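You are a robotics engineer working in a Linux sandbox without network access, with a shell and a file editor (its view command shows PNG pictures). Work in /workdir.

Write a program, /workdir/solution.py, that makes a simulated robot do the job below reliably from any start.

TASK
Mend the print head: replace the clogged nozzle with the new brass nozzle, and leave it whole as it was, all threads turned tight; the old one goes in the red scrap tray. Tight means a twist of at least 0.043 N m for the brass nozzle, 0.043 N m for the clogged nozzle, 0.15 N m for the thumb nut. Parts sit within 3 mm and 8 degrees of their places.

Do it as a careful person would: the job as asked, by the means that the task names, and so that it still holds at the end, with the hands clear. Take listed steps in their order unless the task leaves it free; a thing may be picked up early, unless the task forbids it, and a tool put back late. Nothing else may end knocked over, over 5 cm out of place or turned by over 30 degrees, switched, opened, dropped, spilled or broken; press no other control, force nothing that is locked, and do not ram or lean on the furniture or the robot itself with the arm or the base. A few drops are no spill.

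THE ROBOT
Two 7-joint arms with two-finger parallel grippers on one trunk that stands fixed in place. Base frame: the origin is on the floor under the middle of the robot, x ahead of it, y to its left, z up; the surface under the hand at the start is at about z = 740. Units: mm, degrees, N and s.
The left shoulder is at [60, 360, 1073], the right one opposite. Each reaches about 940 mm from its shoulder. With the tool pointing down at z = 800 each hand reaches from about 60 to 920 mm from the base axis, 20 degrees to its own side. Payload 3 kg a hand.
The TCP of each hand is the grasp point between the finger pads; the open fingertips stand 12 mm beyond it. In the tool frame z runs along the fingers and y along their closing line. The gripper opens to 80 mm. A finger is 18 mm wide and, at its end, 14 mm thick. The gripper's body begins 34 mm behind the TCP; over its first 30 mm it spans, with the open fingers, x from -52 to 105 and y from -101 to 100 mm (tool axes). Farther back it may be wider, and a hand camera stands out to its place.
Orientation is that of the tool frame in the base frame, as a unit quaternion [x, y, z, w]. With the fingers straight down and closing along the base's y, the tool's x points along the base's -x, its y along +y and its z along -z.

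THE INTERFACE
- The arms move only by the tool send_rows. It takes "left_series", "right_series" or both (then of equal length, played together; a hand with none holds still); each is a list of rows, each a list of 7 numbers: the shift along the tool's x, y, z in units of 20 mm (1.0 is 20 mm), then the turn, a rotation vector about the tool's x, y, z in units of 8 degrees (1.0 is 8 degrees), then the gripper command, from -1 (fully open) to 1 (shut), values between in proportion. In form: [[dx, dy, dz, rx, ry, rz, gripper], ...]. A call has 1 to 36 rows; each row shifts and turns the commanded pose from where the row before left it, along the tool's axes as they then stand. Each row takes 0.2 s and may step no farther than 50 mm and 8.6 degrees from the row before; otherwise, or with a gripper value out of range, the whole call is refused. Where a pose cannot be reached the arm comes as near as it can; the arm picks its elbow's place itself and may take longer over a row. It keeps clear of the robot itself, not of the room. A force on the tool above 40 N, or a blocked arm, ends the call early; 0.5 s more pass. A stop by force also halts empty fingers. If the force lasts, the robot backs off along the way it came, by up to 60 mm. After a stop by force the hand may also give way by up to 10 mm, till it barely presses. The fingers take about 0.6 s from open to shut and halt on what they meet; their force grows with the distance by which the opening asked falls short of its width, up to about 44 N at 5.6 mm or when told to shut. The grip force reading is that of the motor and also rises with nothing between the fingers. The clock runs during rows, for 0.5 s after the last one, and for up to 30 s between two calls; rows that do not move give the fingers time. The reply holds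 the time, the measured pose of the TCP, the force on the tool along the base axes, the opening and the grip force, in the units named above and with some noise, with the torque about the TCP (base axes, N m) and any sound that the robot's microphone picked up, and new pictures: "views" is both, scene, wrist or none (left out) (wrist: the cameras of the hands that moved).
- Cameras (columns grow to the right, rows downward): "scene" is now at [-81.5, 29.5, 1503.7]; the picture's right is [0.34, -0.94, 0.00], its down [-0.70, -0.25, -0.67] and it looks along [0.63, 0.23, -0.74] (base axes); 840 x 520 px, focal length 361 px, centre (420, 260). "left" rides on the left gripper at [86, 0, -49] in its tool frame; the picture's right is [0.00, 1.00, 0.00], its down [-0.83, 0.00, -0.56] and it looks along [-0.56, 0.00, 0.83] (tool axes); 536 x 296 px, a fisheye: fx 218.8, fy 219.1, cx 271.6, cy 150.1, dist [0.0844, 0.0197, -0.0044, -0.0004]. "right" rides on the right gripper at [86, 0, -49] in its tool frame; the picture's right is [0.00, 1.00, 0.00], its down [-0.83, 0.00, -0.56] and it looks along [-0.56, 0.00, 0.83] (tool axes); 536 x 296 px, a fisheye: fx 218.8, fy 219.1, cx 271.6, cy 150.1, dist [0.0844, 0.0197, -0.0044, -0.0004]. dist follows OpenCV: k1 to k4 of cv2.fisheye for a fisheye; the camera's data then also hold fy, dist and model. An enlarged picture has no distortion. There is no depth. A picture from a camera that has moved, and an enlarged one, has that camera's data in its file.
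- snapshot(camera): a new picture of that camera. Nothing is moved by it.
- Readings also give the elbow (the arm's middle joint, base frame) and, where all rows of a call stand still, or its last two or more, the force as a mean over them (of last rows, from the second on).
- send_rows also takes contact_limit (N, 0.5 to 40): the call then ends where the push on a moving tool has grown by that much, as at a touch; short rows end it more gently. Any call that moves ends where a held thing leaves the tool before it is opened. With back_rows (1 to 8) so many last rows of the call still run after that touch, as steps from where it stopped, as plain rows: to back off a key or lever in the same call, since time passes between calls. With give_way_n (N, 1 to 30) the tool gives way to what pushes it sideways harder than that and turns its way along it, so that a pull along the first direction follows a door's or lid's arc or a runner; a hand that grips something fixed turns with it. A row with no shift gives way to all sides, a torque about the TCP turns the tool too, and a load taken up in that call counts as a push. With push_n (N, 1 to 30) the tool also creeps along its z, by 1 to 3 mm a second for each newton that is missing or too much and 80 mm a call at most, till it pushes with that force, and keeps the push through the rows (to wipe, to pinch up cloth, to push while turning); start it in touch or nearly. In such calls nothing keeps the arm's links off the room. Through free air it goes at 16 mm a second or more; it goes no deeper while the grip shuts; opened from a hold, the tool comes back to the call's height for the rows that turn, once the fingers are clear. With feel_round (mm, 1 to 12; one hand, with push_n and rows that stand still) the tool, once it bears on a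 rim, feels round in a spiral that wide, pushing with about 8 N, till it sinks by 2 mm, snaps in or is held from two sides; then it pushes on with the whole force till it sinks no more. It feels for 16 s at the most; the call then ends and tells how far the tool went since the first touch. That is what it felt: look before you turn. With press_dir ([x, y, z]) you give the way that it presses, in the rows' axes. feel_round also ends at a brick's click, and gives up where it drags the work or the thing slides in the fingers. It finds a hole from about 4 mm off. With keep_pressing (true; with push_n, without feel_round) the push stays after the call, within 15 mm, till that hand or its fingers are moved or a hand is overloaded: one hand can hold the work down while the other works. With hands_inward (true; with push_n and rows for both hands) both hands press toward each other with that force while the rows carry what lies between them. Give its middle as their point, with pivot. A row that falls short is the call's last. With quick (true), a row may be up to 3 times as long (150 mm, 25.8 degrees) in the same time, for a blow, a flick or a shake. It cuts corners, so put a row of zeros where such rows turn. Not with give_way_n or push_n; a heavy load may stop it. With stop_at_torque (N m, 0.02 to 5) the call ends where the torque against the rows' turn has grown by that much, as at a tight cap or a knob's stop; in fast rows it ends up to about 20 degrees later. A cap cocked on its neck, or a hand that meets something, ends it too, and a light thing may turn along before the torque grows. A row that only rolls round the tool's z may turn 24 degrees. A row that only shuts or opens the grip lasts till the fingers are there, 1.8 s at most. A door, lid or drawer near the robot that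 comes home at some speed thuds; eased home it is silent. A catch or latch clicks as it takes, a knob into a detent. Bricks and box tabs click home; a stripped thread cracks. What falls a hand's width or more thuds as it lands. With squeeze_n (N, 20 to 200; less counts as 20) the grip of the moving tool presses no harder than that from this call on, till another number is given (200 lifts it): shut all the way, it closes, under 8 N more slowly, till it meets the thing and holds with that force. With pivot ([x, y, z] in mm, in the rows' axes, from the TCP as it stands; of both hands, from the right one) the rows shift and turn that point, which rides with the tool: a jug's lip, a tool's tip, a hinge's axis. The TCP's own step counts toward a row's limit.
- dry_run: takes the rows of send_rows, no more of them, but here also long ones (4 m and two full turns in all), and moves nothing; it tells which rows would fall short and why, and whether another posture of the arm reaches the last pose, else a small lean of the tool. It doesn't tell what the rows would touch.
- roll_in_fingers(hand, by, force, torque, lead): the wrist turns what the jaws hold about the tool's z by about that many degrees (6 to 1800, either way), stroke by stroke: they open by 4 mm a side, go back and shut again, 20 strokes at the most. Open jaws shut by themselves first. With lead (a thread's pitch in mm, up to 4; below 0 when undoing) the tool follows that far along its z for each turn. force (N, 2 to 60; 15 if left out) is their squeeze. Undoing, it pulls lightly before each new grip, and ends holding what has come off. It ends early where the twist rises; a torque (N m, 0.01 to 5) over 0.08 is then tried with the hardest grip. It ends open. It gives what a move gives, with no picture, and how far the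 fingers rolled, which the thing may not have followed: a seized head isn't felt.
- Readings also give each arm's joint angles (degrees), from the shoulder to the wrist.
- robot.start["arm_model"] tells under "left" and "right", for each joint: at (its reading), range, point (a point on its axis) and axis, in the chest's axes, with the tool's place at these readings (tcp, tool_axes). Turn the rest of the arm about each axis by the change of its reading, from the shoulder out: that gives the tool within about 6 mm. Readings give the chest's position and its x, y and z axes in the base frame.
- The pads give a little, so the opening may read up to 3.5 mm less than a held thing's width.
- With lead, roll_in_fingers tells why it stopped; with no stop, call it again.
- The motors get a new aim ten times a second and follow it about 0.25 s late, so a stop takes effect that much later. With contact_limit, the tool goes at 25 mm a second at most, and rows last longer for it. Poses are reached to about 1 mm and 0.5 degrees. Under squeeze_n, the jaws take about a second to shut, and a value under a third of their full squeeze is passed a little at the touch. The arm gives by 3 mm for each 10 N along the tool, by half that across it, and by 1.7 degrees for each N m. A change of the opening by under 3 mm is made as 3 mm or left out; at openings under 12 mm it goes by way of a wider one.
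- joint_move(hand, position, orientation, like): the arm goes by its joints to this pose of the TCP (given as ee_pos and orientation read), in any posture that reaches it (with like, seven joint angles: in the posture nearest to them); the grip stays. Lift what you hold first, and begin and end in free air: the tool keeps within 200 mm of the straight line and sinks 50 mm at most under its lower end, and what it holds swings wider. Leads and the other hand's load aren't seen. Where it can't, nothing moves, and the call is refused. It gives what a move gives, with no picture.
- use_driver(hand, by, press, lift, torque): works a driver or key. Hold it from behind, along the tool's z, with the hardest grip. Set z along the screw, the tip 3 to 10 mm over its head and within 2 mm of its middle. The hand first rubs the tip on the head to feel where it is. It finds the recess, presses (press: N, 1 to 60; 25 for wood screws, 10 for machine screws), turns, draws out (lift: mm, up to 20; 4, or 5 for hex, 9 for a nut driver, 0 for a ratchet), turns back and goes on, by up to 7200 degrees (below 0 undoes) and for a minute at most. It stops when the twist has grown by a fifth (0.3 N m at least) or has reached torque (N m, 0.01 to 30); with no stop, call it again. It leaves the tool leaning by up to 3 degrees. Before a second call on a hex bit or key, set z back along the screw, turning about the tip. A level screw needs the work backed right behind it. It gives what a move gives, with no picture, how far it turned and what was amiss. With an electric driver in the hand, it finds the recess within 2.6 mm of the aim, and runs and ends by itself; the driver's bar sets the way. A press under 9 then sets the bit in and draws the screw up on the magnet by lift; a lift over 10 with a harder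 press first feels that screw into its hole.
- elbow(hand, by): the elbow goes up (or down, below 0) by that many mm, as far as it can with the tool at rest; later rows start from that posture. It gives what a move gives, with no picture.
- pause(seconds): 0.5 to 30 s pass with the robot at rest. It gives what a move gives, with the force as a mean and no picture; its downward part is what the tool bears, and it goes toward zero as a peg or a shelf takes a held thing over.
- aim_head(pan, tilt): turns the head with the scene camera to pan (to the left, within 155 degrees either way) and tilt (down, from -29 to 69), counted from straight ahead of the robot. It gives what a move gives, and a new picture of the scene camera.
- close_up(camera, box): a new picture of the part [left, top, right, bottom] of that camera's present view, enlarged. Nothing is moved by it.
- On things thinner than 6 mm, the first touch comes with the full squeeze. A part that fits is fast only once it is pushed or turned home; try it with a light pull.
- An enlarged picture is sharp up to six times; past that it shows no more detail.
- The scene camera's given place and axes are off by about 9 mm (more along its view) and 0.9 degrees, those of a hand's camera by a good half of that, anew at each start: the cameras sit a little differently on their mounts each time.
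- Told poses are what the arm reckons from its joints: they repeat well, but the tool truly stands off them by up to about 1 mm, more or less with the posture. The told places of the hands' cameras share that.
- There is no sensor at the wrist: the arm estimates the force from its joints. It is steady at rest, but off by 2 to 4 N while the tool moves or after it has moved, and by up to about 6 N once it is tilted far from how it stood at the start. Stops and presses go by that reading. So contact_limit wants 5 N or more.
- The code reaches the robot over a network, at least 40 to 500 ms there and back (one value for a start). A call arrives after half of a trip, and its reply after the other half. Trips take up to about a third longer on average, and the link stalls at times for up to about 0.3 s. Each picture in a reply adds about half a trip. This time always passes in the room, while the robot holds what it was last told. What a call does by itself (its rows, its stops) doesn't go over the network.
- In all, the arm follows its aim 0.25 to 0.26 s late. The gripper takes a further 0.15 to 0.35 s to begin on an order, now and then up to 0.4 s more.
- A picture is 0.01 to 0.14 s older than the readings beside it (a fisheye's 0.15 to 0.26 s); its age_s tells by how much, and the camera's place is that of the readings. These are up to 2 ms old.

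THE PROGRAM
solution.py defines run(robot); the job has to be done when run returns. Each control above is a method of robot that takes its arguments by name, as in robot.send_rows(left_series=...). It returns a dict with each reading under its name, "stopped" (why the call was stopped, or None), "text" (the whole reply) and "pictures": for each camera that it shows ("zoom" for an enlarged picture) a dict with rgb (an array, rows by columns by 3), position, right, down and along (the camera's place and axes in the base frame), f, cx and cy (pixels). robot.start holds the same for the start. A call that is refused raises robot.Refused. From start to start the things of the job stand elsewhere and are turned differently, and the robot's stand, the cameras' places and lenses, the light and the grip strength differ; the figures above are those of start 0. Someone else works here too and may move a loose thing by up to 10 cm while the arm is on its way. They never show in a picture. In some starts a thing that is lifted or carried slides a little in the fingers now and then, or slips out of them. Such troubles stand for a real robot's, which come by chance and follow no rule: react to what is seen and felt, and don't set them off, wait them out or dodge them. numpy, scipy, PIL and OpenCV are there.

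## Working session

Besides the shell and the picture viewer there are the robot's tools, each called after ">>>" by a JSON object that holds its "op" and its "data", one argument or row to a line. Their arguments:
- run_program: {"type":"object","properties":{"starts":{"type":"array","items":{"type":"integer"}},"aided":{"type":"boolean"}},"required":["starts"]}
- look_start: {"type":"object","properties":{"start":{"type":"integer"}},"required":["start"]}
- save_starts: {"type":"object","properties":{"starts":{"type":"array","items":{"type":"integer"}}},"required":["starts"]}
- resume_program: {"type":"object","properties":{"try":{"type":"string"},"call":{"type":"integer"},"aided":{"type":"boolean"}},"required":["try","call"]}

Start 0 reads:
time: 0.0
left_ee_pos: [430.4, 291.8, 1050.6]
left_orientation: [0.0, 1.0, 0.0, 0.0]
left_contact_force: [0.0, 0.0, 0.0]
left_wrist_torque: [0.0, 0.0, 0.0]
left_gripper_width: 80.0
left_grip_force: 0.1
left_joint angles: [5.1, -29.2, 5.1, 150.8, 3.0, 58.4, 8.0]
left_elbow: [-23.0, 359.9, 1389.0]
right_ee_pos: [612.0, -176.5, 1128.6]
right_orientation: [0.0, 1.0, 0.0, 0.0]
right_contact_force: [0.0, 0.0, 0.0]
right_wrist_torque: [0.0, 0.0, 0.0]
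right_gripper_width: 80.0
right_grip_force: 0.1
right_joint angles: [14.0, 3.9, 4.6, 105.1, -0.3, 71.0, 18.6]
right_elbow: [158.9, -328.9, 1383.0]
chest position: [0.1, 0.1, 1073.2]
chest axes: [[1.0, -0.0002, 0.0], [0.0002, 1.0, 0.0], [0.0, 0.0, 1.0]]
head pan, tilt: [19.7, 47.8]
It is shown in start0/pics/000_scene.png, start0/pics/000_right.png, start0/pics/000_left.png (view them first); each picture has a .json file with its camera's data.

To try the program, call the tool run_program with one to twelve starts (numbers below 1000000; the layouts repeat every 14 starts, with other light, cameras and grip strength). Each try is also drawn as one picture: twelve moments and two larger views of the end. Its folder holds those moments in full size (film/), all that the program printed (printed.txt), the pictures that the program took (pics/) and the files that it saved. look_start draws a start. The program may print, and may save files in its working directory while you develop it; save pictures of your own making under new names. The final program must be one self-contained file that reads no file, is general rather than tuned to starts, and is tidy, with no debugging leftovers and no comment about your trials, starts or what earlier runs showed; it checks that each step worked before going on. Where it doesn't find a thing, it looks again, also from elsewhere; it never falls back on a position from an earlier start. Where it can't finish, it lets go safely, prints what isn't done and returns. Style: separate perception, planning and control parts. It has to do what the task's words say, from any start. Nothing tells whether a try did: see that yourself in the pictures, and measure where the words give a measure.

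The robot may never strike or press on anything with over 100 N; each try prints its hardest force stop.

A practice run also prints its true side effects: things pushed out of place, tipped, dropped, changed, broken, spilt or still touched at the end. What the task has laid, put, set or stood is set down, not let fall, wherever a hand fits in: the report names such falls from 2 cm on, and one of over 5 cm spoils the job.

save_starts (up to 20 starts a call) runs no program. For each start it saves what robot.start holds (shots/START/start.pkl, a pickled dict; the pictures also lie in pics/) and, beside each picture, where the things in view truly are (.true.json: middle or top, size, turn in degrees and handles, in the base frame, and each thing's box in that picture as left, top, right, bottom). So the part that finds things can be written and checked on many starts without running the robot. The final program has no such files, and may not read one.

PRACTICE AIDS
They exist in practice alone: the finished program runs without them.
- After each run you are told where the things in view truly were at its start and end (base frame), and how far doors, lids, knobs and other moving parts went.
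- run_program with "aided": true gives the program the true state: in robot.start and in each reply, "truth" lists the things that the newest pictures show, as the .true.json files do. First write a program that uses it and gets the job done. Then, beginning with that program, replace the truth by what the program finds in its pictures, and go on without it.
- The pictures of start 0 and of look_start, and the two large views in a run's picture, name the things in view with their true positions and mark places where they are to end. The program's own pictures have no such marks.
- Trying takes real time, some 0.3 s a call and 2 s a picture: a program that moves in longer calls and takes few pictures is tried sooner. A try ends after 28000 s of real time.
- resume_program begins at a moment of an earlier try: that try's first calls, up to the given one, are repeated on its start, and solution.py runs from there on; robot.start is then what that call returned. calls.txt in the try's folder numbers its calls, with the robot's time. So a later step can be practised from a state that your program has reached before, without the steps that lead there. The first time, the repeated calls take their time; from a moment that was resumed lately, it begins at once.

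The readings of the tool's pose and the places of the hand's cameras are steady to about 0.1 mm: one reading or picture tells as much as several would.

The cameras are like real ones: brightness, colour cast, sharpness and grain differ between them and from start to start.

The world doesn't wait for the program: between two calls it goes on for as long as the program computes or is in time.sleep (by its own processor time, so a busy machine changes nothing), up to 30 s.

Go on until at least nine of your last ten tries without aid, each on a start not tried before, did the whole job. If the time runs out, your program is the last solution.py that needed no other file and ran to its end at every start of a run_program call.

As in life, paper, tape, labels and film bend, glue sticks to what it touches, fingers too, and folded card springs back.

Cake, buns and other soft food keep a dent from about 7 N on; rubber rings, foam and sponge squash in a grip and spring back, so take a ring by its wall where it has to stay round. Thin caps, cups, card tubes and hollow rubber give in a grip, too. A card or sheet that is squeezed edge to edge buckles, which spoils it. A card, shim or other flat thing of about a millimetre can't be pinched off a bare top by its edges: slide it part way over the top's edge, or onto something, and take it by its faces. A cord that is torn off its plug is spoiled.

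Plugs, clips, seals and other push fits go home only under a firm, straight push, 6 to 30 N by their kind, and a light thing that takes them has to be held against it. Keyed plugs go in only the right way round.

```bash
cd /workdir; ls -laR . | head -50; cat start0/pics/*.json; nproc; free -g; python3 -V; pip list 2>/dev/null
```

```text
.:
total 16
drwxr-xr-x  4 agent agent 4096 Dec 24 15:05 .
drwxr-xr-x 22 root  root  4096 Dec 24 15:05 ..
drwxr-xr-x  2 agent agent 4096 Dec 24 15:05 pics
drwxr-xr-x  3 agent agent 4096 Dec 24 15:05 start0

./pics:
total 8
drwxr-xr-x 2 agent agent 4096 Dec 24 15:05 .
drwxr-xr-x 4 agent agent 4096 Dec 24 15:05 ..

./start0:
total 12
drwxr-xr-x 3 agent agent 4096 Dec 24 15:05 .
drwxr-xr-x 4 agent agent 4096 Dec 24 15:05 ..
drwxr-xr-x 2 agent agent 4096 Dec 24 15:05 pics

./start0/pics:
total 1096
drwxr-xr-x 2 agent agent   4096 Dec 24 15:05 .
drwxr-xr-x 3 agent agent   4096 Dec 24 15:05 ..
-rw-r--r-- 1 agent agent    271 Jan  1  1970 000_left.json
-rw-r--r-- 1 agent agent 224708 Jan  1  1970 000_left.png
-rw-r--r-- 1 agent agent    272 Jan  1  1970 000_right.json
-rw-r--r-- 1 agent agent 209506 Jan  1  1970 000_right.png
-rw-r--r-- 1 agent agent    193 Jan  1  1970 000_scene.json
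-rw-r--r-- 1 agent agent 661292 Jan  1  1970 000_scene.png
{"position": [344.4, 291.8, 1098.8], "right": [-0.002, 1.0, -0.0014], "down": [0.8263, 0.0025, 0.5633], "along": [0.5633, -0.0001, -0.8263], "f": 218.8, "cx": 271.6, "cy": 150.1, "fy": 219.1, "dist": [0.0844, 0.0197, -0.0044, -0.0004], "model": "fisheye", "age_s": 0.233}{"position": [526.5, -175.8, 1176.8], "right": [-0.0009, 1.0, -0.0011], "down": [0.8262, 0.0014, 0.5634], "along": [0.5634, -0.0003, -0.8262], "f": 218.8, "cx": 271.6, "cy": 150.1, "fy": 219.1, "dist": [0.0844, 0.0197, -0.0044, -0.0004], "model": "fisheye", "age_s": 0.19}{"position": [-81.5, 29.5, 1503.7], "right": [0.3368, -0.9416, 0.0], "down": [-0.697, -0.2493, -0.6723], "along": [0.633, 0.2264, -0.7403], "f": 360.6, "cx": 420.0, "cy": 260.0, "age_s": 0.085}2
               total        used        free      shared  buff/cache   available
Mem:               3           0           3           0           0           3
Swap:              0           0           0
Python 3.13.15
```

View /workdir/start0/pics/000_scene.png

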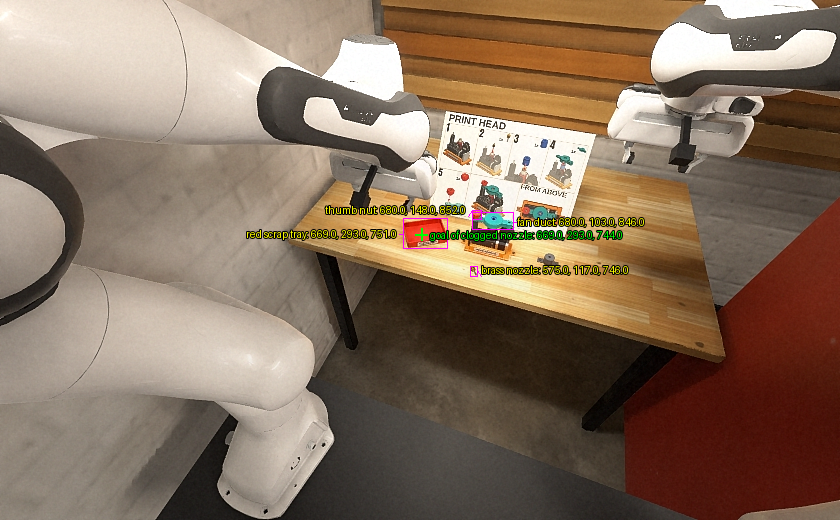

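View /workdir/start0/pics/000_right.png

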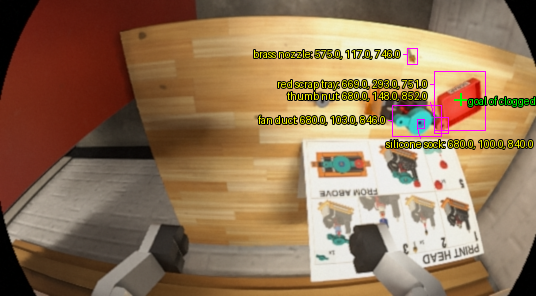

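View /workdir/start0/pics/000_left.png

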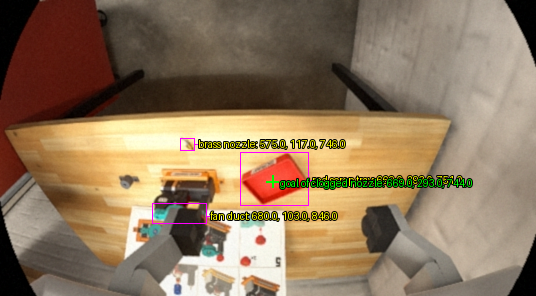

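>>> {"op": "save_starts", "data": {
  "starts": [0,1,2,3,4,5,6,7,8,9,10,11,12,13]
}}

```text
shots/0: start.pkl, pics/000_scene.true.json, pics/000_right.true.json, pics/000_left.true.json
shots/1: start.pkl, pics/000_scene.true.json, pics/000_right.true.json, pics/000_left.true.json
shots/2: start.pkl, pics/000_scene.true.json, pics/000_right.true.json, pics/000_left.true.json
shots/3: start.pkl, pics/000_scene.true.json, pics/000_right.true.json, pics/000_left.true.json
shots/4: start.pkl, pics/000_scene.true.json, pics/000_right.true.json, pics/000_left.true.json
shots/5: start.pkl, pics/000_scene.true.json, pics/000_right.true.json, pics/000_left.true.json
shots/6: start.pkl, pics/000_scene.true.json, pics/000_right.true.json, pics/000_left.true.json
shots/7: start.pkl, pics/000_scene.true.json, pics/000_right.true.json, pics/000_left.true.json
shots/8: start.pkl, pics/000_scene.true.json, pics/000_right.true.json, pics/000_left.true.json
shots/9: start.pkl, pics/000_scene.true.json, pics/000_right.true.json, pics/000_left.true.json
shots/10: start.pkl, pics/000_scene.true.json, pics/000_right.true.json, pics/000_left.true.json
shots/11: start.pkl, pics/000_scene.true.json, pics/000_right.true.json, pics/000_left.true.json
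shots/12: start.pkl, pics/000_scene.true.json, pics/000_right.true.json, pics/000_left.true.json
shots/13: start.pkl, pics/000_scene.true.json, pics/000_right.true.json, pics/000_left.true.json
```

```bash
cd /workdir; python3 -c "
import numpy, scipy, PIL, cv2; print(numpy.__version__, scipy.__version__, PIL.__version__, cv2.__version__)
import pkgutil; print([m.name for m in pkgutil.iter_modules() if 'site-packages' in str(m.module_finder)])"; df -h /workdir
```

```text
2.3.5 1.16.1 12.3.0 4.12.0
['OpenGL', 'PIL', 'absl', 'etils', 'fsspec', 'glfw', 'importlib_resources', 'mujoco', 'numpy', 'scipy', 'typing_extensions', 'zipp']
Filesystem      Size  Used Avail Use% Mounted on
/dev/vda        252G  1.4G   80G   2% /
```

```bash
cd /workdir; ls shots/0 shots/0/pics; cat shots/0/pics/*.true.json; python3 -c "
import pickle
d=pickle.load(open('shots/0/start.pkl','rb'))
for k,v in d.items():
    if k=='pictures':
        for c,p in v.items(): print(c,{a:(b if a!='rgb' else b.shape) for a,b in p.items()})
    else: print(k,repr(v))
"
```

```text
shots/0:
pics
start.pkl

shots/0/pics:
000_left.json
000_left.png
000_left.true.json
000_right.json
000_right.png
000_right.true.json
000_scene.json
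000_scene.png
000_scene.true.json
{"time_s": 0.0, "things": [{"name": "fan duct", "centre": [680.0, 103.0, 846.0], "size": [110.0, 50.0, 16.0], "yaw": -90.0, "tilt": 0, "foot_top_z": [838.0, 855.0], "box": [152, 203, 206, 223]}, {"name": "brass nozzle", "centre": [575.0, 117.0, 746.0], "size": [13.0, 13.0, 37.0], "yaw": -143.0, "tilt": 90, "foot_top_z": [740.0, 753.0], "box": [180, 138, 194, 150]}, {"name": "silicone sock", "centre": [680.0, 100.0, 840.0], "size": [22.0, 22.0, 24.0], "yaw": -90.0, "tilt": 0, "foot_top_z": [828.0, 852.0]}, {"name": "thumb nut", "centre": [680.0, 148.0, 852.0], "size": [26.0, 26.0, 17.0], "yaw": -90.0, "tilt": 0, "foot_top_z": [844.0, 861.0]}, {"name": "red scrap tray", "top": [669.0, 293.0, 744.0], "size": [110.0, 80.0], "yaw": -59.0}, {"name": "red scrap tray", "centre": [669.0, 293.0, 751.0], "size": [120.0, 90.0, 22.0], "yaw": -59.0, "tilt": 0, "foot_top_z": [740.0, 762.0], "box": [240, 152, 308, 205]}]}{"time_s": 0.0, "things": [{"name": "fan duct", "centre": [680.0, 103.0, 846.0], "size": [110.0, 50.0, 16.0], "yaw": -90.0, "tilt": 0, "foot_top_z": [838.0, 855.0], "box": [392, 105, 441, 136]}, {"name": "brass nozzle", "centre": [575.0, 117.0, 746.0], "size": [13.0, 13.0, 37.0], "yaw": -143.0, "tilt": 90, "foot_top_z": [740.0, 753.0], "box": [407, 48, 417, 64]}, {"name": "silicone sock", "centre": [680.0, 100.0, 840.0], "size": [22.0, 22.0, 24.0], "yaw": -90.0, "tilt": 0, "foot_top_z": [828.0, 852.0], "box": [417, 119, 424, 128]}, {"name": "thumb nut", "centre": [680.0, 148.0, 852.0], "size": [26.0, 26.0, 17.0], "yaw": -90.0, "tilt": 0, "foot_top_z": [844.0, 861.0], "box": [434, 117, 448, 133]}, {"name": "red scrap tray", "top": [669.0, 293.0, 744.0], "size": [110.0, 80.0], "yaw": -59.0}, {"name": "red scrap tray", "centre": [669.0, 293.0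, 751.0], "size": [120.0, 90.0, 22.0], "yaw": -59.0, "tilt": 0, "foot_top_z": [740.0, 762.0], "box": [434, 71, 485, 130]}]}{"time_s": 0.0, "things": [{"name": "fan duct", "centre": [680.0, 103.0, 846.0], "size": [110.0, 50.0, 16.0], "yaw": -90.0, "tilt": 0, "foot_top_z": [838.0, 855.0], "box": [472, 212, 513, 229]}, {"name": "brass nozzle", "centre": [575.0, 117.0, 746.0], "size": [13.0, 13.0, 37.0], "yaw": -143.0, "tilt": 90, "foot_top_z": [740.0, 753.0], "box": [470, 266, 477, 276]}, {"name": "silicone sock", "centre": [680.0, 100.0, 840.0], "size": [22.0, 22.0, 24.0], "yaw": -90.0, "tilt": 0, "foot_top_z": [828.0, 852.0]}, {"name": "thumb nut", "centre": [680.0, 148.0, 852.0], "size": [26.0, 26.0, 17.0], "yaw": -90.0, "tilt": 0, "foot_top_z": [844.0, 861.0], "box": [472, 210, 481, 219]}, {"name": "red scrap tray", "top": [669.0, 293.0, 744.0], "size": [110.0, 80.0], "yaw": -59.0}, {"name": "red scrap tray", "centre": [669.0, 293.0, 751.0], "size": [120.0, 90.0, 22.0], "yaw": -59.0, "tilt": 0, "foot_top_z": [740.0, 762.0], "box": [403, 218, 447, 248]}]}stopped None
text 'time: 0.0\nleft_ee_pos: [430.4, 291.8, 1050.6]\nleft_orientation: [0.0, 1.0, 0.0, 0.0]\nleft_contact_force: [0.0, 0.0, 0.0]\nleft_wrist_torque: [0.0, 0.0, 0.0]\nleft_gripper_width: 80.0\nleft_grip_force: 0.1\nleft_joint angles: [5.1, -29.2, 5.1, 150.8, 3.0, 58.4, 8.0]\nleft_elbow: [-23.0, 359.9, 1389.0]\nright_ee_pos: [612.0, -176.5, 1128.6]\nright_orientation: [0.0, 1.0, 0.0, 0.0]\nright_contact_force: [0.0, 0.0, 0.0]\nright_wrist_torque: [0.0, 0.0, 0.0]\nright_gripper_width: 80.0\nright_grip_force: 0.1\nright_joint angles: [14.0, 3.9, 4.6, 105.1, -0.3, 71.0, 18.6]\nright_elbow: [158.9, -328.9, 1383.0]\nchest position: [0.1, 0.1, 1073.2]\nchest axes: [[1.0, -0.0002, 0.0], [0.0002, 1.0, 0.0], [0.0, 0.0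, 1.0]]\nhead pan, tilt: [19.7, 47.8]'
time 0.0
left_ee_pos [430.4, 291.8, 1050.6]
left_orientation [0.0, 1.0, 0.0, 0.0]
left_contact_force [0.0, 0.0, 0.0]
left_wrist_torque [0.0, 0.0, 0.0]
left_gripper_width 80.0
left_grip_force 0.1
left_joint angles [5.1, -29.2, 5.1, 150.8, 3.0, 58.4, 8.0]
left_elbow [-23.0, 359.9, 1389.0]
right_ee_pos [612.0, -176.5, 1128.6]
right_orientation [0.0, 1.0, 0.0, 0.0]
right_contact_force [0.0, 0.0, 0.0]
right_wrist_torque [0.0, 0.0, 0.0]
right_gripper_width 80.0
right_grip_force 0.1
right_joint angles [14.0, 3.9, 4.6, 105.1, -0.3, 71.0, 18.6]
right_elbow [158.9, -328.9, 1383.0]
chest position [0.1, 0.1, 1073.2]
chest axes [[1.0, -0.0002, 0.0], [0.0002, 1.0, 0.0], [0.0, 0.0, 1.0]]
head pan, tilt [19.7, 47.8]
scene {'position': array([ -81.5,   29.5, 1503.7]), 'right': array([ 0.3368, -0.9416,  0.    ]), 'down': array([-0.697 , -0.2493, -0.6723]), 'along': array([ 0.633 ,  0.2264, -0.7403]), 'f': 360.6, 'cx': 420.0, 'cy': 260.0, 'age_s': 0.085, 'rgb': (520, 840, 3)}
right {'position': array([ 526.5, -175.8, 1176.8]), 'right': array([-9.0e-04,  1.0e+00, -1.1e-03]), 'down': array([0.8262, 0.0014, 0.5634]), 'along': array([ 5.634e-01, -3.000e-04, -8.262e-01]), 'f': 218.8, 'cx': 271.6, 'cy': 150.1, 'fy': 219.1, 'dist': array([ 0.0844,  0.0197, -0.0044, -0.0004]), 'model': 'fisheye', 'age_s': 0.19, 'rgb': (296, 536, 3)}
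left {'position': array([ 344.4,  291.8, 1098.8]), 'right': array([-0.002 ,  1.    , -0.0014]), 'down': array([0.8263, 0.0025, 0.5633]), 'along': array([ 5.633e-01, -1.000e-04, -8.263e-01]), 'f': 218.8, 'cx': 271.6, 'cy': 150.1, 'fy': 219.1, 'dist': array([ 0.0844,  0.0197, -0.0044, -0.0004]), 'model': 'fisheye', 'age_s': 0.233, 'rgb': (296, 536, 3)}
arm_model {'left': {'at': [5.06, -29.21, 5.14, 150.79, 2.97, 58.36, 8.05], 'range': [[-164.0, 164.0], [-99.0, 99.0], [-164.0, 164.0], [6.0, 174.0], [-164.0, 164.0], [-33.0, 179.0], [-209.0, 119.0]], 'point': [[60.0, 360.0, 0.0], [60.0, 360.0, 0.0], [-93.6, 373.6, 275.8], [-22.8, 359.9, 315.9], [343.1, 304.2, 184.6], [343.1, 304.2, 184.6], [430.3, 291.9, 77.6]], 'axis': [[0.0, 0.0, -1.0], [0.0881, 0.9961, 0.0], [0.4861, -0.043, -0.8729], [0.1657, 0.9852, 0.0437], [-0.843, 0.1185, 0.5246], [0.1389, 0.9903, -0.0004], [0.0001, 0.0004, 1.0]], 'slides': [False, False, False, False, False, False, False], 'tcp': [430.3, 291.9, -22.4], 'tool_axes': [[-1.0, -0.001, 0.0001], [-0.001, 1.0, -0.0004], [-0.0001, -0.0004, -1.0]]}, 'right': {'at': [13.96, 3.9, 4.58, 105.09, -0.33, 71.03, 18.64], 'range': [[-164.0, 164.0], [-99.0, 99.0], [-164.0, 164.0], [6.0, 174.0], [-164.0, 164.0], [-33.0, 179.0], [-209.0, 119.0]], 'point': [[60.0, -360.0, 0.0], [60.0, -360.0, 0.0], [80.9, -354.8, 315.3], [158.9, -328.6, 309.7], [528.6, -204.5, 262.8], [528.6, -204.5, 262.8], [611.9, -176.4, 155.7]], 'axis': [[0.0, 0.0, 1.0], [-0.2413, 0.9705, 0.0], [0.0661, 0.0164, 0.9977], [-0.3178, 0.9482, 0.0054], [0.896, 0.3022, -0.3253], [-0.3195, 0.9476, 0.0], [-0.0003, -0.0001, -1.0]], 'slides': [False, False, False, False, False, False, False], 'tcp': [611.9, -176.4, 55.7], 'tool_axes': [[-1.0, 0.0001, 0.0003], [0.0001, 1.0, -0.0001], [-0.0003, -0.0001, -1.0]]}}
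```

```bash
cd /workdir; python3 -c "
import pickle,json,glob
import numpy as np, cv2
ims=[]
for s in range(14):
    d=pickle.load(open(f'shots/{s}/start.pkl','rb'))
    ims.append(d['pictures']['scene']['rgb'])
    print(s,d['left_ee_pos'],d['right_ee_pos'],d['left_orientation'],d['right_orientation'],d['pictures']['scene']['position'],d['pictures']['scene']['f'])
    seen={}
    for f in glob.glob(f'shots/{s}/pics/*.true.json'):
        j=json.load(open(f))
        j=j if isinstance(j,list) else j.get('things',j)
        for t in j: seen[t['name']]=t
    for n,t in sorted(seen.items()): print('   ',{k:v for k,v in t.items() if k!='box'})
for i in range(0,14,4):
    g=ims[i:i+4]
    while len(g)<4: g.append(np.zeros_like(ims[0]))
    m=np.vstack([np.hstack(g[:2]),np.hstack(g[2:])])
    cv2.imwrite(f'pics/m{i}.png',m[...,::-1])
"
```

```text
0 [430.4, 291.8, 1050.6] [612.0, -176.5, 1128.6] [0.0, 1.0, 0.0, 0.0] [0.0, 1.0, 0.0, 0.0] [ -81.5   29.5 1503.7] 360.6
    {'name': 'brass nozzle', 'centre': [575.0, 117.0, 746.0], 'size': [13.0, 13.0, 37.0], 'yaw': -143.0, 'tilt': 90, 'foot_top_z': [740.0, 753.0]}
    {'name': 'fan duct', 'centre': [680.0, 103.0, 846.0], 'size': [110.0, 50.0, 16.0], 'yaw': -90.0, 'tilt': 0, 'foot_top_z': [838.0, 855.0]}
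    {'name': 'red scrap tray', 'centre': [669.0, 293.0, 751.0], 'size': [120.0, 90.0, 22.0], 'yaw': -59.0, 'tilt': 0, 'foot_top_z': [740.0, 762.0]}
    {'name': 'silicone sock', 'centre': [680.0, 100.0, 840.0], 'size': [22.0, 22.0, 24.0], 'yaw': -90.0, 'tilt': 0, 'foot_top_z': [828.0, 852.0]}
    {'name': 'thumb nut', 'centre': [680.0, 148.0, 852.0], 'size': [26.0, 26.0, 17.0], 'yaw': -90.0, 'tilt': 0, 'foot_top_z': [844.0, 861.0]}
1 [483.2, 226.0, 1057.6] [533.8, -160.3, 1077.3] [0.0, 1.0, -0.001, 0.001] [0.0, 1.0, 0.0, 0.0] [ -73.9    3.4 1507.7] 398.2
    {'name': 'brass nozzle', 'centre': [580.0, -33.0, 746.0], 'size': [13.0, 13.0, 37.0], 'yaw': -104.0, 'tilt': 90, 'foot_top_z': [740.0, 753.0]}
    {'name': 'fan duct', 'centre': [680.0, 53.0, 846.0], 'size': [110.0, 50.0, 16.0], 'yaw': -90.0, 'tilt': 0, 'foot_top_z': [838.0, 855.0]}
    {'name': 'red scrap tray', 'centre': [746.0, 204.0, 751.0], 'size': [120.0, 90.0, 22.0], 'yaw': 170.0, 'tilt': 0, 'foot_top_z': [740.0, 762.0]}
    {'name': 'thumb nut', 'centre': [680.0, 98.0, 852.0], 'size': [26.0, 26.0, 17.0], 'yaw': -90.0, 'tilt': 0, 'foot_top_z': [844.0, 861.0]}
2 [550.9, 328.6, 1038.4] [580.0, -119.4, 1044.7] [0.0, 1.0, 0.0, 0.0] [0.0, 1.0, 0.0, 0.0] [ -76.    21.8 1508.4] 370.0
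    {'name': 'brass nozzle', 'centre': [772.0, 28.0, 746.0], 'size': [13.0, 13.0, 37.0], 'yaw': 20.0, 'tilt': 90, 'foot_top_z': [740.0, 753.0]}
    {'name': 'fan duct', 'centre': [680.0, 103.0, 846.0], 'size': [110.0, 50.0, 16.0], 'yaw': -90.0, 'tilt': 0, 'foot_top_z': [838.0, 855.0]}
    {'name': 'red scrap tray', 'centre': [587.0, 240.0, 751.0], 'size': [120.0, 90.0, 22.0], 'yaw': -88.0, 'tilt': 0, 'foot_top_z': [740.0, 762.0]}
    {'name': 'thumb nut', 'centre': [680.0, 148.0, 852.0], 'size': [26.0, 26.0, 17.0], 'yaw': -90.0, 'tilt': 0, 'foot_top_z': [844.0, 861.0]}
3 [591.5, 211.8, 1044.9] [658.4, -211.9, 1088.4] [0.0, 1.0, 0.0, 0.0] [0.0, 1.0, 0.0, 0.001] [ -73.2  -21.6 1513.3] 386.0
    {'name': 'brass nozzle', 'centre': [693.0, -147.0, 746.0], 'size': [13.0, 13.0, 37.0], 'yaw': -84.0, 'tilt': 90, 'foot_top_z': [740.0, 753.0]}
    {'name': 'fan duct', 'centre': [730.0, 3.0, 846.0], 'size': [110.0, 50.0, 16.0], 'yaw': -90.0, 'tilt': 0, 'foot_top_z': [838.0, 855.0]}
    {'name': 'red scrap tray', 'centre': [751.0, 150.0, 751.0], 'size': [120.0, 90.0, 22.0], 'yaw': -161.0, 'tilt': 0, 'foot_top_z': [740.0, 762.0]}
    {'name': 'silicone sock', 'centre': [730.0, 0.0, 840.0], 'size': [22.0, 22.0, 24.0], 'yaw': -90.0, 'tilt': 0, 'foot_top_z': [828.0, 852.0]}
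    {'name': 'thumb nut', 'centre': [730.0, 48.0, 852.0], 'size': [26.0, 26.0, 17.0], 'yaw': -90.0, 'tilt': 0, 'foot_top_z': [844.0, 861.0]}
4 [496.6, 210.3, 1072.7] [479.8, -211.4, 1071.4] [0.0, 1.0, 0.0, 0.0] [0.0, 1.0, 0.0, 0.0] [ -69.5   -6.7 1516.1] 325.0
    {'name': 'brass nozzle', 'centre': [798.0, -153.0, 746.0], 'size': [13.0, 13.0, 37.0], 'yaw': -140.0, 'tilt': 90, 'foot_top_z': [740.0, 753.0]}
    {'name': 'fan duct', 'centre': [730.0, 53.0, 846.0], 'size': [110.0, 50.0, 16.0], 'yaw': -90.0, 'tilt': 0, 'foot_top_z': [838.0, 855.0]}
    {'name': 'red scrap tray', 'top': [851.0, -51.0, 744.0], 'size': [110.0, 80.0], 'yaw': -12.0}
    {'name': 'thumb nut', 'centre': [730.0, 98.0, 852.0], 'size': [26.0, 26.0, 17.0], 'yaw': -90.0, 'tilt': 0, 'foot_top_z': [844.0, 861.0]}
5 [462.0, 307.4, 1142.2] [637.6, -119.8, 1048.5] [-0.001, 1.0, 0.0, 0.0] [-0.001, 1.0, 0.0, -0.001] [ -71.8   18.8 1514.5] 361.9
    {'name': 'brass nozzle', 'centre': [659.0, 108.0, 746.0], 'size': [13.0, 13.0, 37.0], 'yaw': -82.0, 'tilt': 90, 'foot_top_z': [740.0, 753.0]}
    {'name': 'fan duct', 'centre': [780.0, 53.0, 846.0], 'size': [110.0, 50.0, 16.0], 'yaw': -90.0, 'tilt': 0, 'foot_top_z': [838.0, 855.0]}
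    {'name': 'leaflet', 'centre': [1018.0, -30.0, 873.0], 'size': [420.0, 193.0, 265.0], 'yaw': -74.0, 'tilt': 0, 'foot_top_z': [740.0, 1005.0]}
    {'name': 'red scrap tray', 'top': [765.0, 280.0, 744.0], 'size': [110.0, 80.0], 'yaw': -105.0}
    {'name': 'thumb nut', 'centre': [780.0, 98.0, 852.0], 'size': [26.0, 26.0, 17.0], 'yaw': -90.0, 'tilt': 0, 'foot_top_z': [844.0, 861.0]}
6 [628.2, 244.1, 1095.9] [556.0, -269.3, 1079.6] [0.001, 1.0, 0.0, 0.0] [0.001, 1.0, 0.0, 0.001] [ -72.9    3.3 1509.3] 425.8
    {'name': 'brass nozzle', 'centre': [614.0, -118.0, 746.0], 'size': [13.0, 13.0, 37.0], 'yaw': -22.0, 'tilt': 90, 'foot_top_z': [740.0, 753.0]}
    {'name': 'fan duct', 'centre': [680.0, 3.0, 846.0], 'size': [110.0, 50.0, 16.0], 'yaw': -90.0, 'tilt': 0, 'foot_top_z': [838.0, 855.0]}
    {'name': 'red scrap tray', 'centre': [638.0, 150.0, 751.0], 'size': [120.0, 90.0, 22.0], 'yaw': 29.0, 'tilt': 0, 'foot_top_z': [740.0, 762.0]}
    {'name': 'silicone sock', 'centre': [680.0, 0.0, 840.0], 'size': [22.0, 22.0, 24.0], 'yaw': -90.0, 'tilt': 0, 'foot_top_z': [828.0, 852.0]}
    {'name': 'thumb nut', 'centre': [680.0, 48.0, 852.0], 'size': [26.0, 26.0, 17.0], 'yaw': -90.0, 'tilt': 0, 'foot_top_z': [844.0, 861.0]}
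7 [455.9, 245.7, 1070.7] [521.4, -240.9, 1042.4] [0.0, 1.0, 0.0, 0.0] [-0.001, 1.0, -0.001, -0.001] [ -72.     3.7 1511. ] 397.0
    {'name': 'brass nozzle', 'centre': [652.0, -234.0, 746.0], 'size': [13.0, 13.0, 37.0], 'yaw': 96.0, 'tilt': 90, 'foot_top_z': [740.0, 753.0]}
    {'name': 'fan duct', 'centre': [680.0, 3.0, 846.0], 'size': [110.0, 50.0, 16.0], 'yaw': -90.0, 'tilt': 0, 'foot_top_z': [838.0, 855.0]}
    {'name': 'red scrap tray', 'centre': [704.0, 260.0, 751.0], 'size': [120.0, 90.0, 22.0], 'yaw': -89.0, 'tilt': 0, 'foot_top_z': [740.0, 762.0]}
    {'name': 'thumb nut', 'centre': [680.0, 48.0, 852.0], 'size': [26.0, 26.0, 17.0], 'yaw': -90.0, 'tilt': 0, 'foot_top_z': [844.0, 861.0]}
8 [586.2, 311.2, 1106.6] [610.0, -181.2, 1096.3] [0.001, 1.0, 0.0, 0.001] [0.001, 1.0, 0.0, 0.0] [ -72.8    6.7 1509.9] 372.6
    {'name': 'brass nozzle', 'centre': [597.0, -73.0, 746.0], 'size': [13.0, 13.0, 37.0], 'yaw': 51.0, 'tilt': 90, 'foot_top_z': [740.0, 753.0]}
    {'name': 'fan duct', 'centre': [680.0, 53.0, 846.0], 'size': [110.0, 50.0, 16.0], 'yaw': -90.0, 'tilt': 0, 'foot_top_z': [838.0, 855.0]}
    {'name': 'red scrap tray', 'centre': [717.0, 167.0, 751.0], 'size': [120.0, 90.0, 22.0], 'yaw': 159.0, 'tilt': 0, 'foot_top_z': [740.0, 762.0]}
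    {'name': 'silicone sock', 'centre': [680.0, 50.0, 840.0], 'size': [22.0, 22.0, 24.0], 'yaw': -90.0, 'tilt': 0, 'foot_top_z': [828.0, 852.0]}
    {'name': 'thumb nut', 'centre': [680.0, 98.0, 852.0], 'size': [26.0, 26.0, 17.0], 'yaw': -90.0, 'tilt': 0, 'foot_top_z': [844.0, 861.0]}
9 [577.1, 302.9, 1074.2] [629.1, -209.6, 1083.6] [0.0, 1.0, 0.0, 0.0] [0.0, 1.0, 0.0, -0.001] [ -72.7   19.8 1513.4] 343.4
    {'name': 'brass nozzle', 'centre': [780.0, 12.0, 746.0], 'size': [13.0, 13.0, 37.0], 'yaw': -47.0, 'tilt': 90, 'foot_top_z': [737.0, 755.0]}
    {'name': 'fan duct', 'centre': [730.0, 53.0, 846.0], 'size': [110.0, 50.0, 16.0], 'yaw': -90.0, 'tilt': 0, 'foot_top_z': [838.0, 855.0]}
    {'name': 'red scrap tray', 'centre': [695.0, 276.0, 751.0], 'size': [120.0, 90.0, 22.0], 'yaw': -83.0, 'tilt': 0, 'foot_top_z': [740.0, 762.0]}
    {'name': 'thumb nut', 'centre': [730.0, 98.0, 852.0], 'size': [26.0, 26.0, 17.0], 'yaw': -90.0, 'tilt': 0, 'foot_top_z': [844.0, 861.0]}
10 [483.6, 297.6, 1071.7] [596.4, -203.5, 1053.6] [-0.001, 1.0, 0.0, -0.001] [0.0, 1.0, 0.0, 0.0] [ -70.6   10.  1514.2] 353.6
    {'name': 'brass nozzle', 'centre': [708.0, 26.0, 746.0], 'size': [13.0, 13.0, 37.0], 'yaw': -45.0, 'tilt': 90, 'foot_top_z': [740.0, 753.0]}
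    {'name': 'fan duct', 'centre': [780.0, 103.0, 846.0], 'size': [110.0, 50.0, 16.0], 'yaw': -90.0, 'tilt': 0, 'foot_top_z': [838.0, 855.0]}
    {'name': 'red scrap tray', 'centre': [703.0, 294.0, 751.0], 'size': [120.0, 90.0, 22.0], 'yaw': -81.0, 'tilt': 0, 'foot_top_z': [740.0, 762.0]}
    {'name': 'thumb nut', 'centre': [780.0, 148.0, 852.0], 'size': [26.0, 26.0, 17.0], 'yaw': -90.0, 'tilt': 0, 'foot_top_z': [844.0, 861.0]}
11 [392.7, 442.4, 1100.9] [478.4, 82.0, 1076.2] [0.0, 1.0, 0.0, -0.001] [0.001, 1.0, 0.0, 0.0] [ -97.9   72.5 1523.5] 327.2
    {'name': 'brass nozzle', 'centre': [526.0, 311.0, 746.0], 'size': [13.0, 13.0, 37.0], 'yaw': -77.0, 'tilt': 90, 'foot_top_z': [740.0, 753.0]}
    {'name': 'fan duct', 'centre': [549.0, 412.0, 846.0], 'size': [110.0, 50.0, 16.0], 'yaw': -45.0, 'tilt': 0, 'foot_top_z': [838.0, 855.0]}
    {'name': 'red scrap tray', 'top': [717.0, 367.0, 744.0], 'size': [110.0, 80.0], 'yaw': 0.0}
    {'name': 'thumb nut', 'centre': [518.0, 444.0, 852.0], 'size': [26.0, 26.0, 17.0], 'yaw': -45.0, 'tilt': 0, 'foot_top_z': [844.0, 861.0]}
12 [503.0, 169.3, 1045.2] [537.8, -187.7, 1039.4] [-0.001, 1.0, 0.0, 0.0] [0.0, 1.0, 0.0, 0.0] [ -72.8   11.5 1510.7] 353.1
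    {'name': 'brass nozzle', 'centre': [819.0, 24.0, 746.0], 'size': [13.0, 13.0, 37.0], 'yaw': -93.0, 'tilt': 90, 'foot_top_z': [740.0, 753.0]}
    {'name': 'fan duct', 'centre': [730.0, -47.0, 846.0], 'size': [110.0, 50.0, 16.0], 'yaw': -90.0, 'tilt': 0, 'foot_top_z': [838.0, 855.0]}
    {'name': 'red scrap tray', 'centre': [692.0, 146.0, 751.0], 'size': [120.0, 90.0, 22.0], 'yaw': -67.0, 'tilt': 0, 'foot_top_z': [740.0, 762.0]}
    {'name': 'thumb nut', 'centre': [730.0, -2.0, 852.0], 'size': [26.0, 26.0, 17.0], 'yaw': -90.0, 'tilt': 0, 'foot_top_z': [844.0, 861.0]}
13 [639.4, 227.5, 1064.6] [458.3, -234.6, 1130.1] [0.001, 1.0, 0.0, -0.001] [0.0, 1.0, -0.001, 0.0] [ -72.6    2.5 1509.7] 363.0
    {'name': 'brass nozzle', 'centre': [588.0, -166.0, 746.0], 'size': [13.0, 13.0, 37.0], 'yaw': 137.0, 'tilt': 90, 'foot_top_z': [740.0, 753.0]}
    {'name': 'fan duct', 'centre': [680.0, 3.0, 846.0], 'size': [110.0, 50.0, 16.0], 'yaw': -90.0, 'tilt': 0, 'foot_top_z': [838.0, 855.0]}
    {'name': 'leaflet', 'centre': [870.0, 63.0, 873.0], 'size': [420.0, 193.0, 265.0], 'yaw': -101.0, 'tilt': 0, 'foot_top_z': [740.0, 1005.0]}
    {'name': 'red scrap tray', 'centre': [629.0, 159.0, 751.0], 'size': [120.0, 90.0, 22.0], 'yaw': 44.0, 'tilt': 0, 'foot_top_z': [740.0, 762.0]}
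    {'name': 'silicone sock', 'centre': [680.0, 0.0, 840.0], 'size': [22.0, 22.0, 24.0], 'yaw': -90.0, 'tilt': 0, 'foot_top_z': [828.0, 852.0]}
    {'name': 'thumb nut', 'centre': [680.0, 48.0, 852.0], 'size': [26.0, 26.0, 17.0], 'yaw': -90.0, 'tilt': 0, 'foot_top_z': [844.0, 861.0]}
```

View /workdir/pics/m0.png

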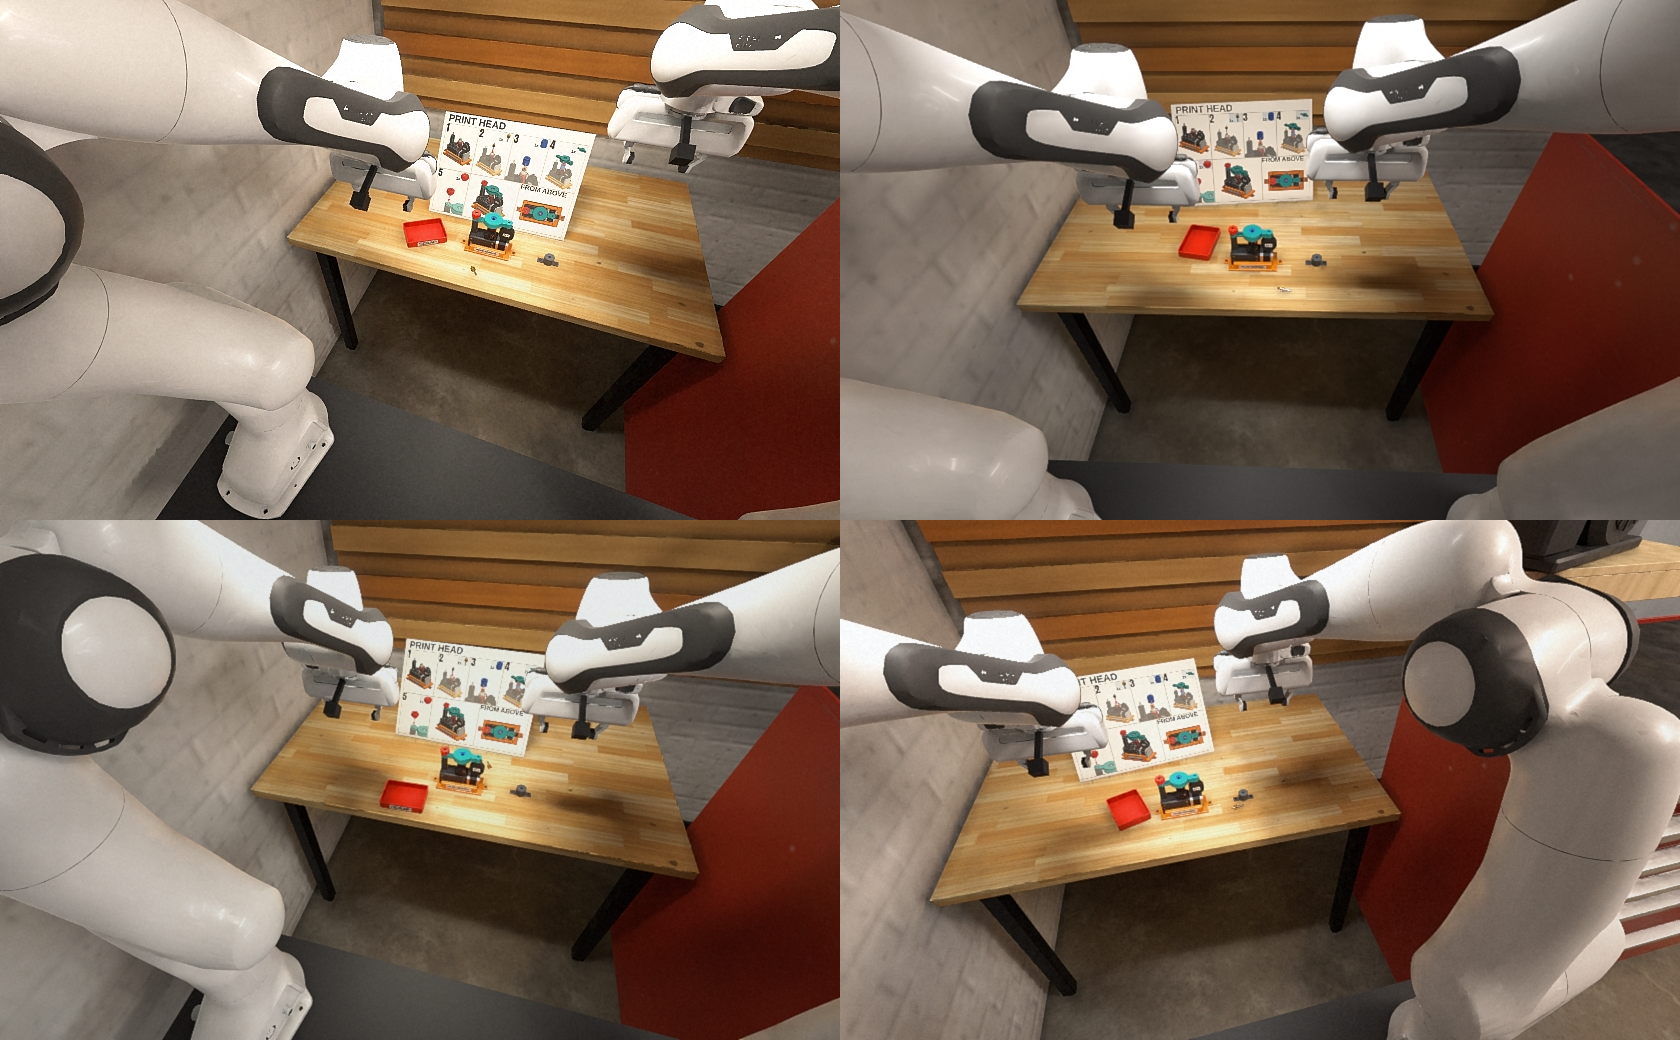

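View /workdir/pics/m4.png

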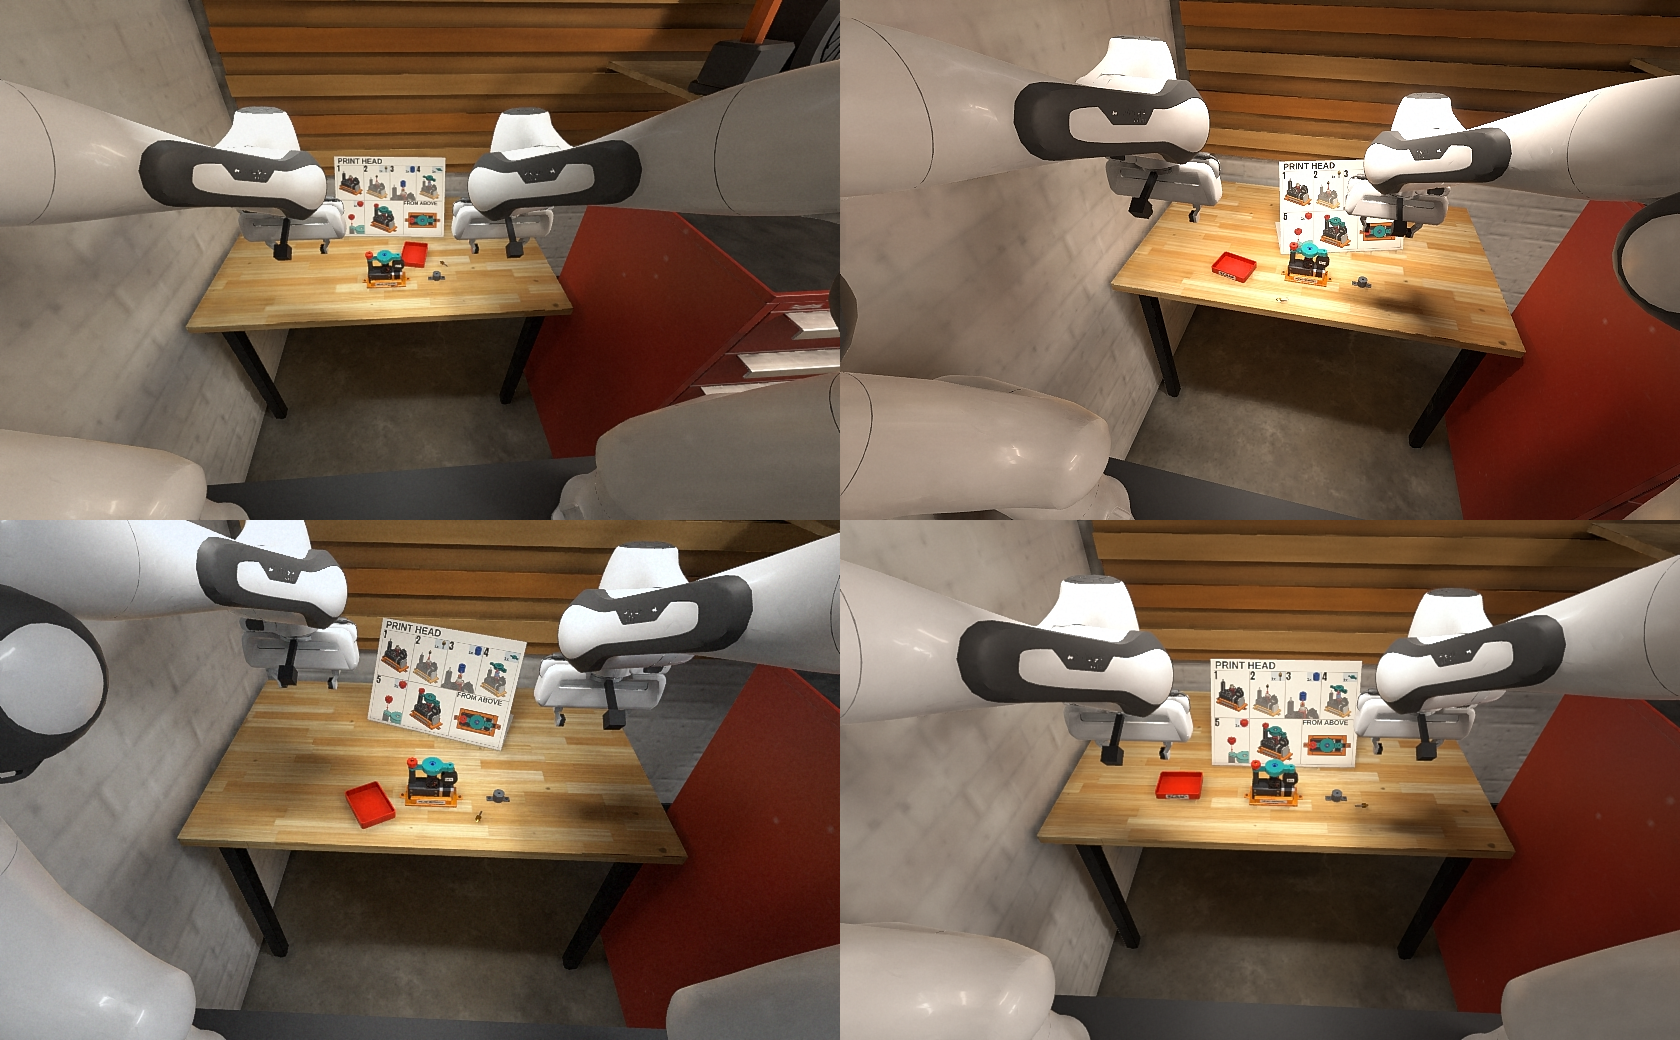

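View /workdir/pics/m8.png

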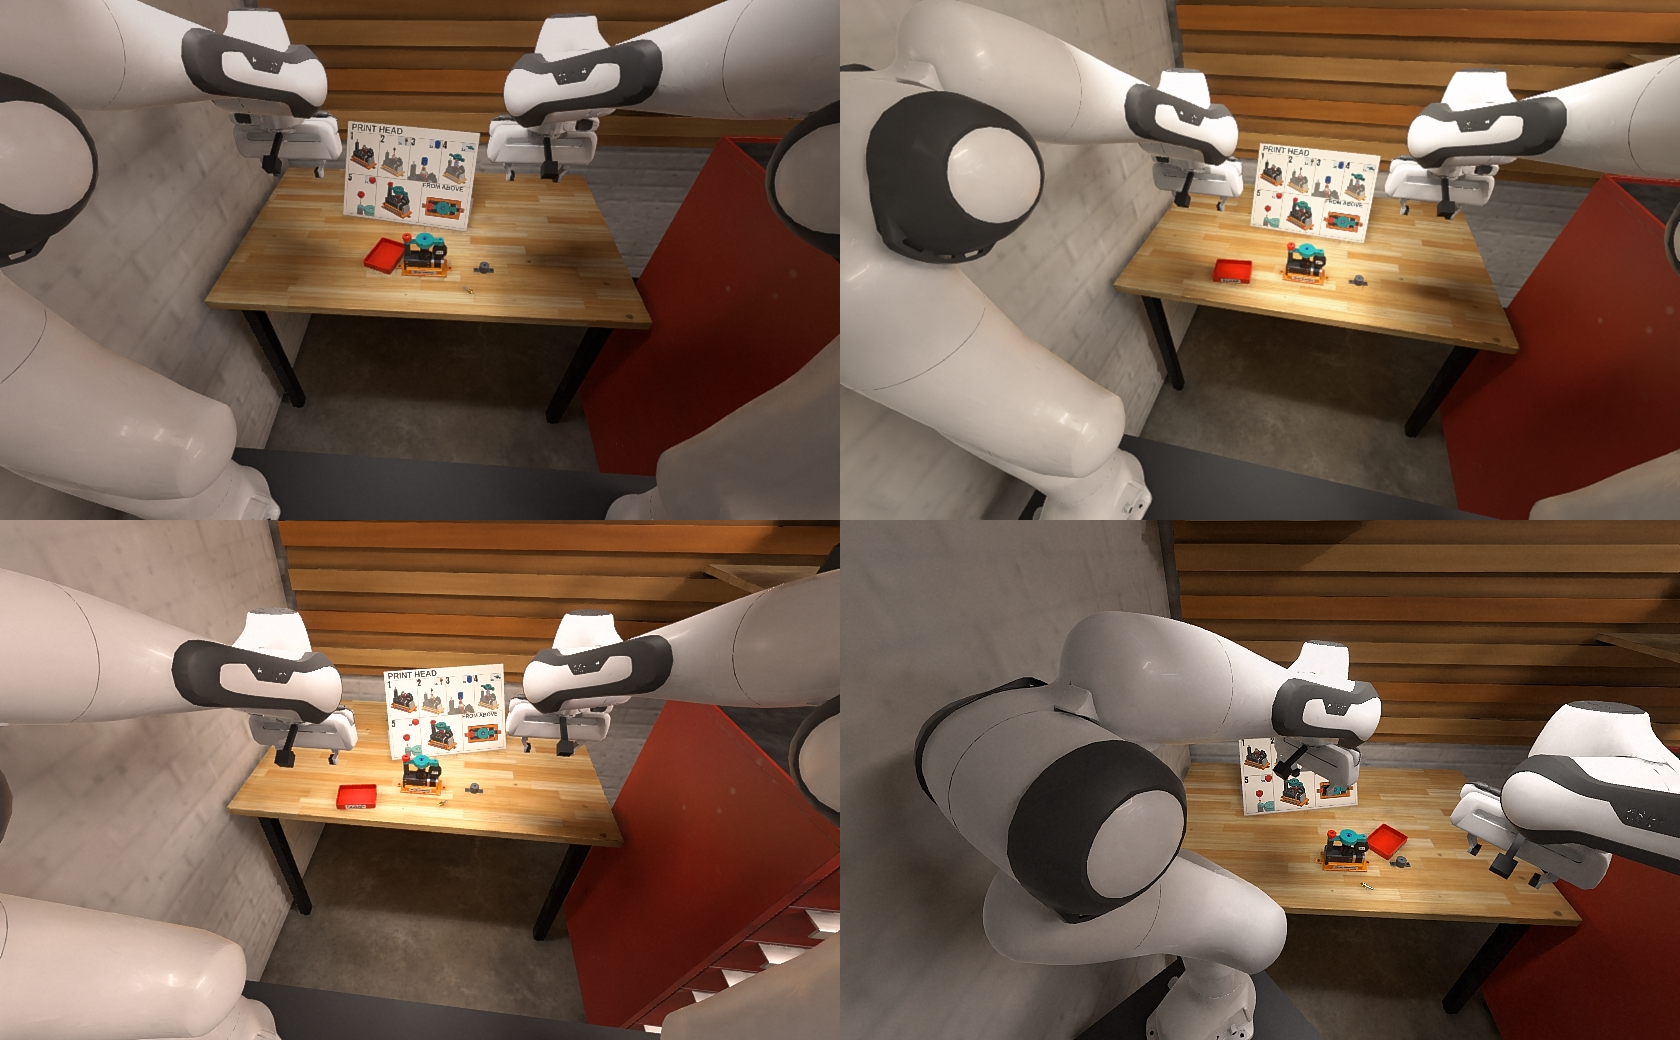

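```bash
cd /workdir; cat > solution.py <<'EOF'
import numpy as np, pickle
from scipy.spatial.transform import Rotation as Rot
from PIL import Image
def proj(c,p):
    d=np.array(p)-c['position']; z=d@c['along']
    return c['cx']+c['f']*(d@c['right'])/z, c['cy']+c['f']*(d@c['down'])/z
def run(robot):
    print([k for k in dir(robot) if not k.startswith('_')])
    print(robot.start.get('truth'))
    c=robot.start['pictures']['scene']
    for name,box in dict(leaf1=[360,610-520+5,500,250-60],leaf=[360,90,540,240],leafa=[370,95,460,175],leafb=[440,105,535,185],leafc=[362,150,460,225],leafd=[430,165,520,235],head=[380,220,530,310],head2=[390,228,470,295],holder=[465,255,525,310]).items():
        r=robot.close_up(camera='scene',box=box)
        z=r['pictures']['zoom']
        print(name,z['rgb'].shape,{k:v for k,v in z.items() if k!='rgb'})
        Image.fromarray(z['rgb']).save(f'z_{name}.png')
    print(r['text'])
EOF
```

```text
(no output)
```

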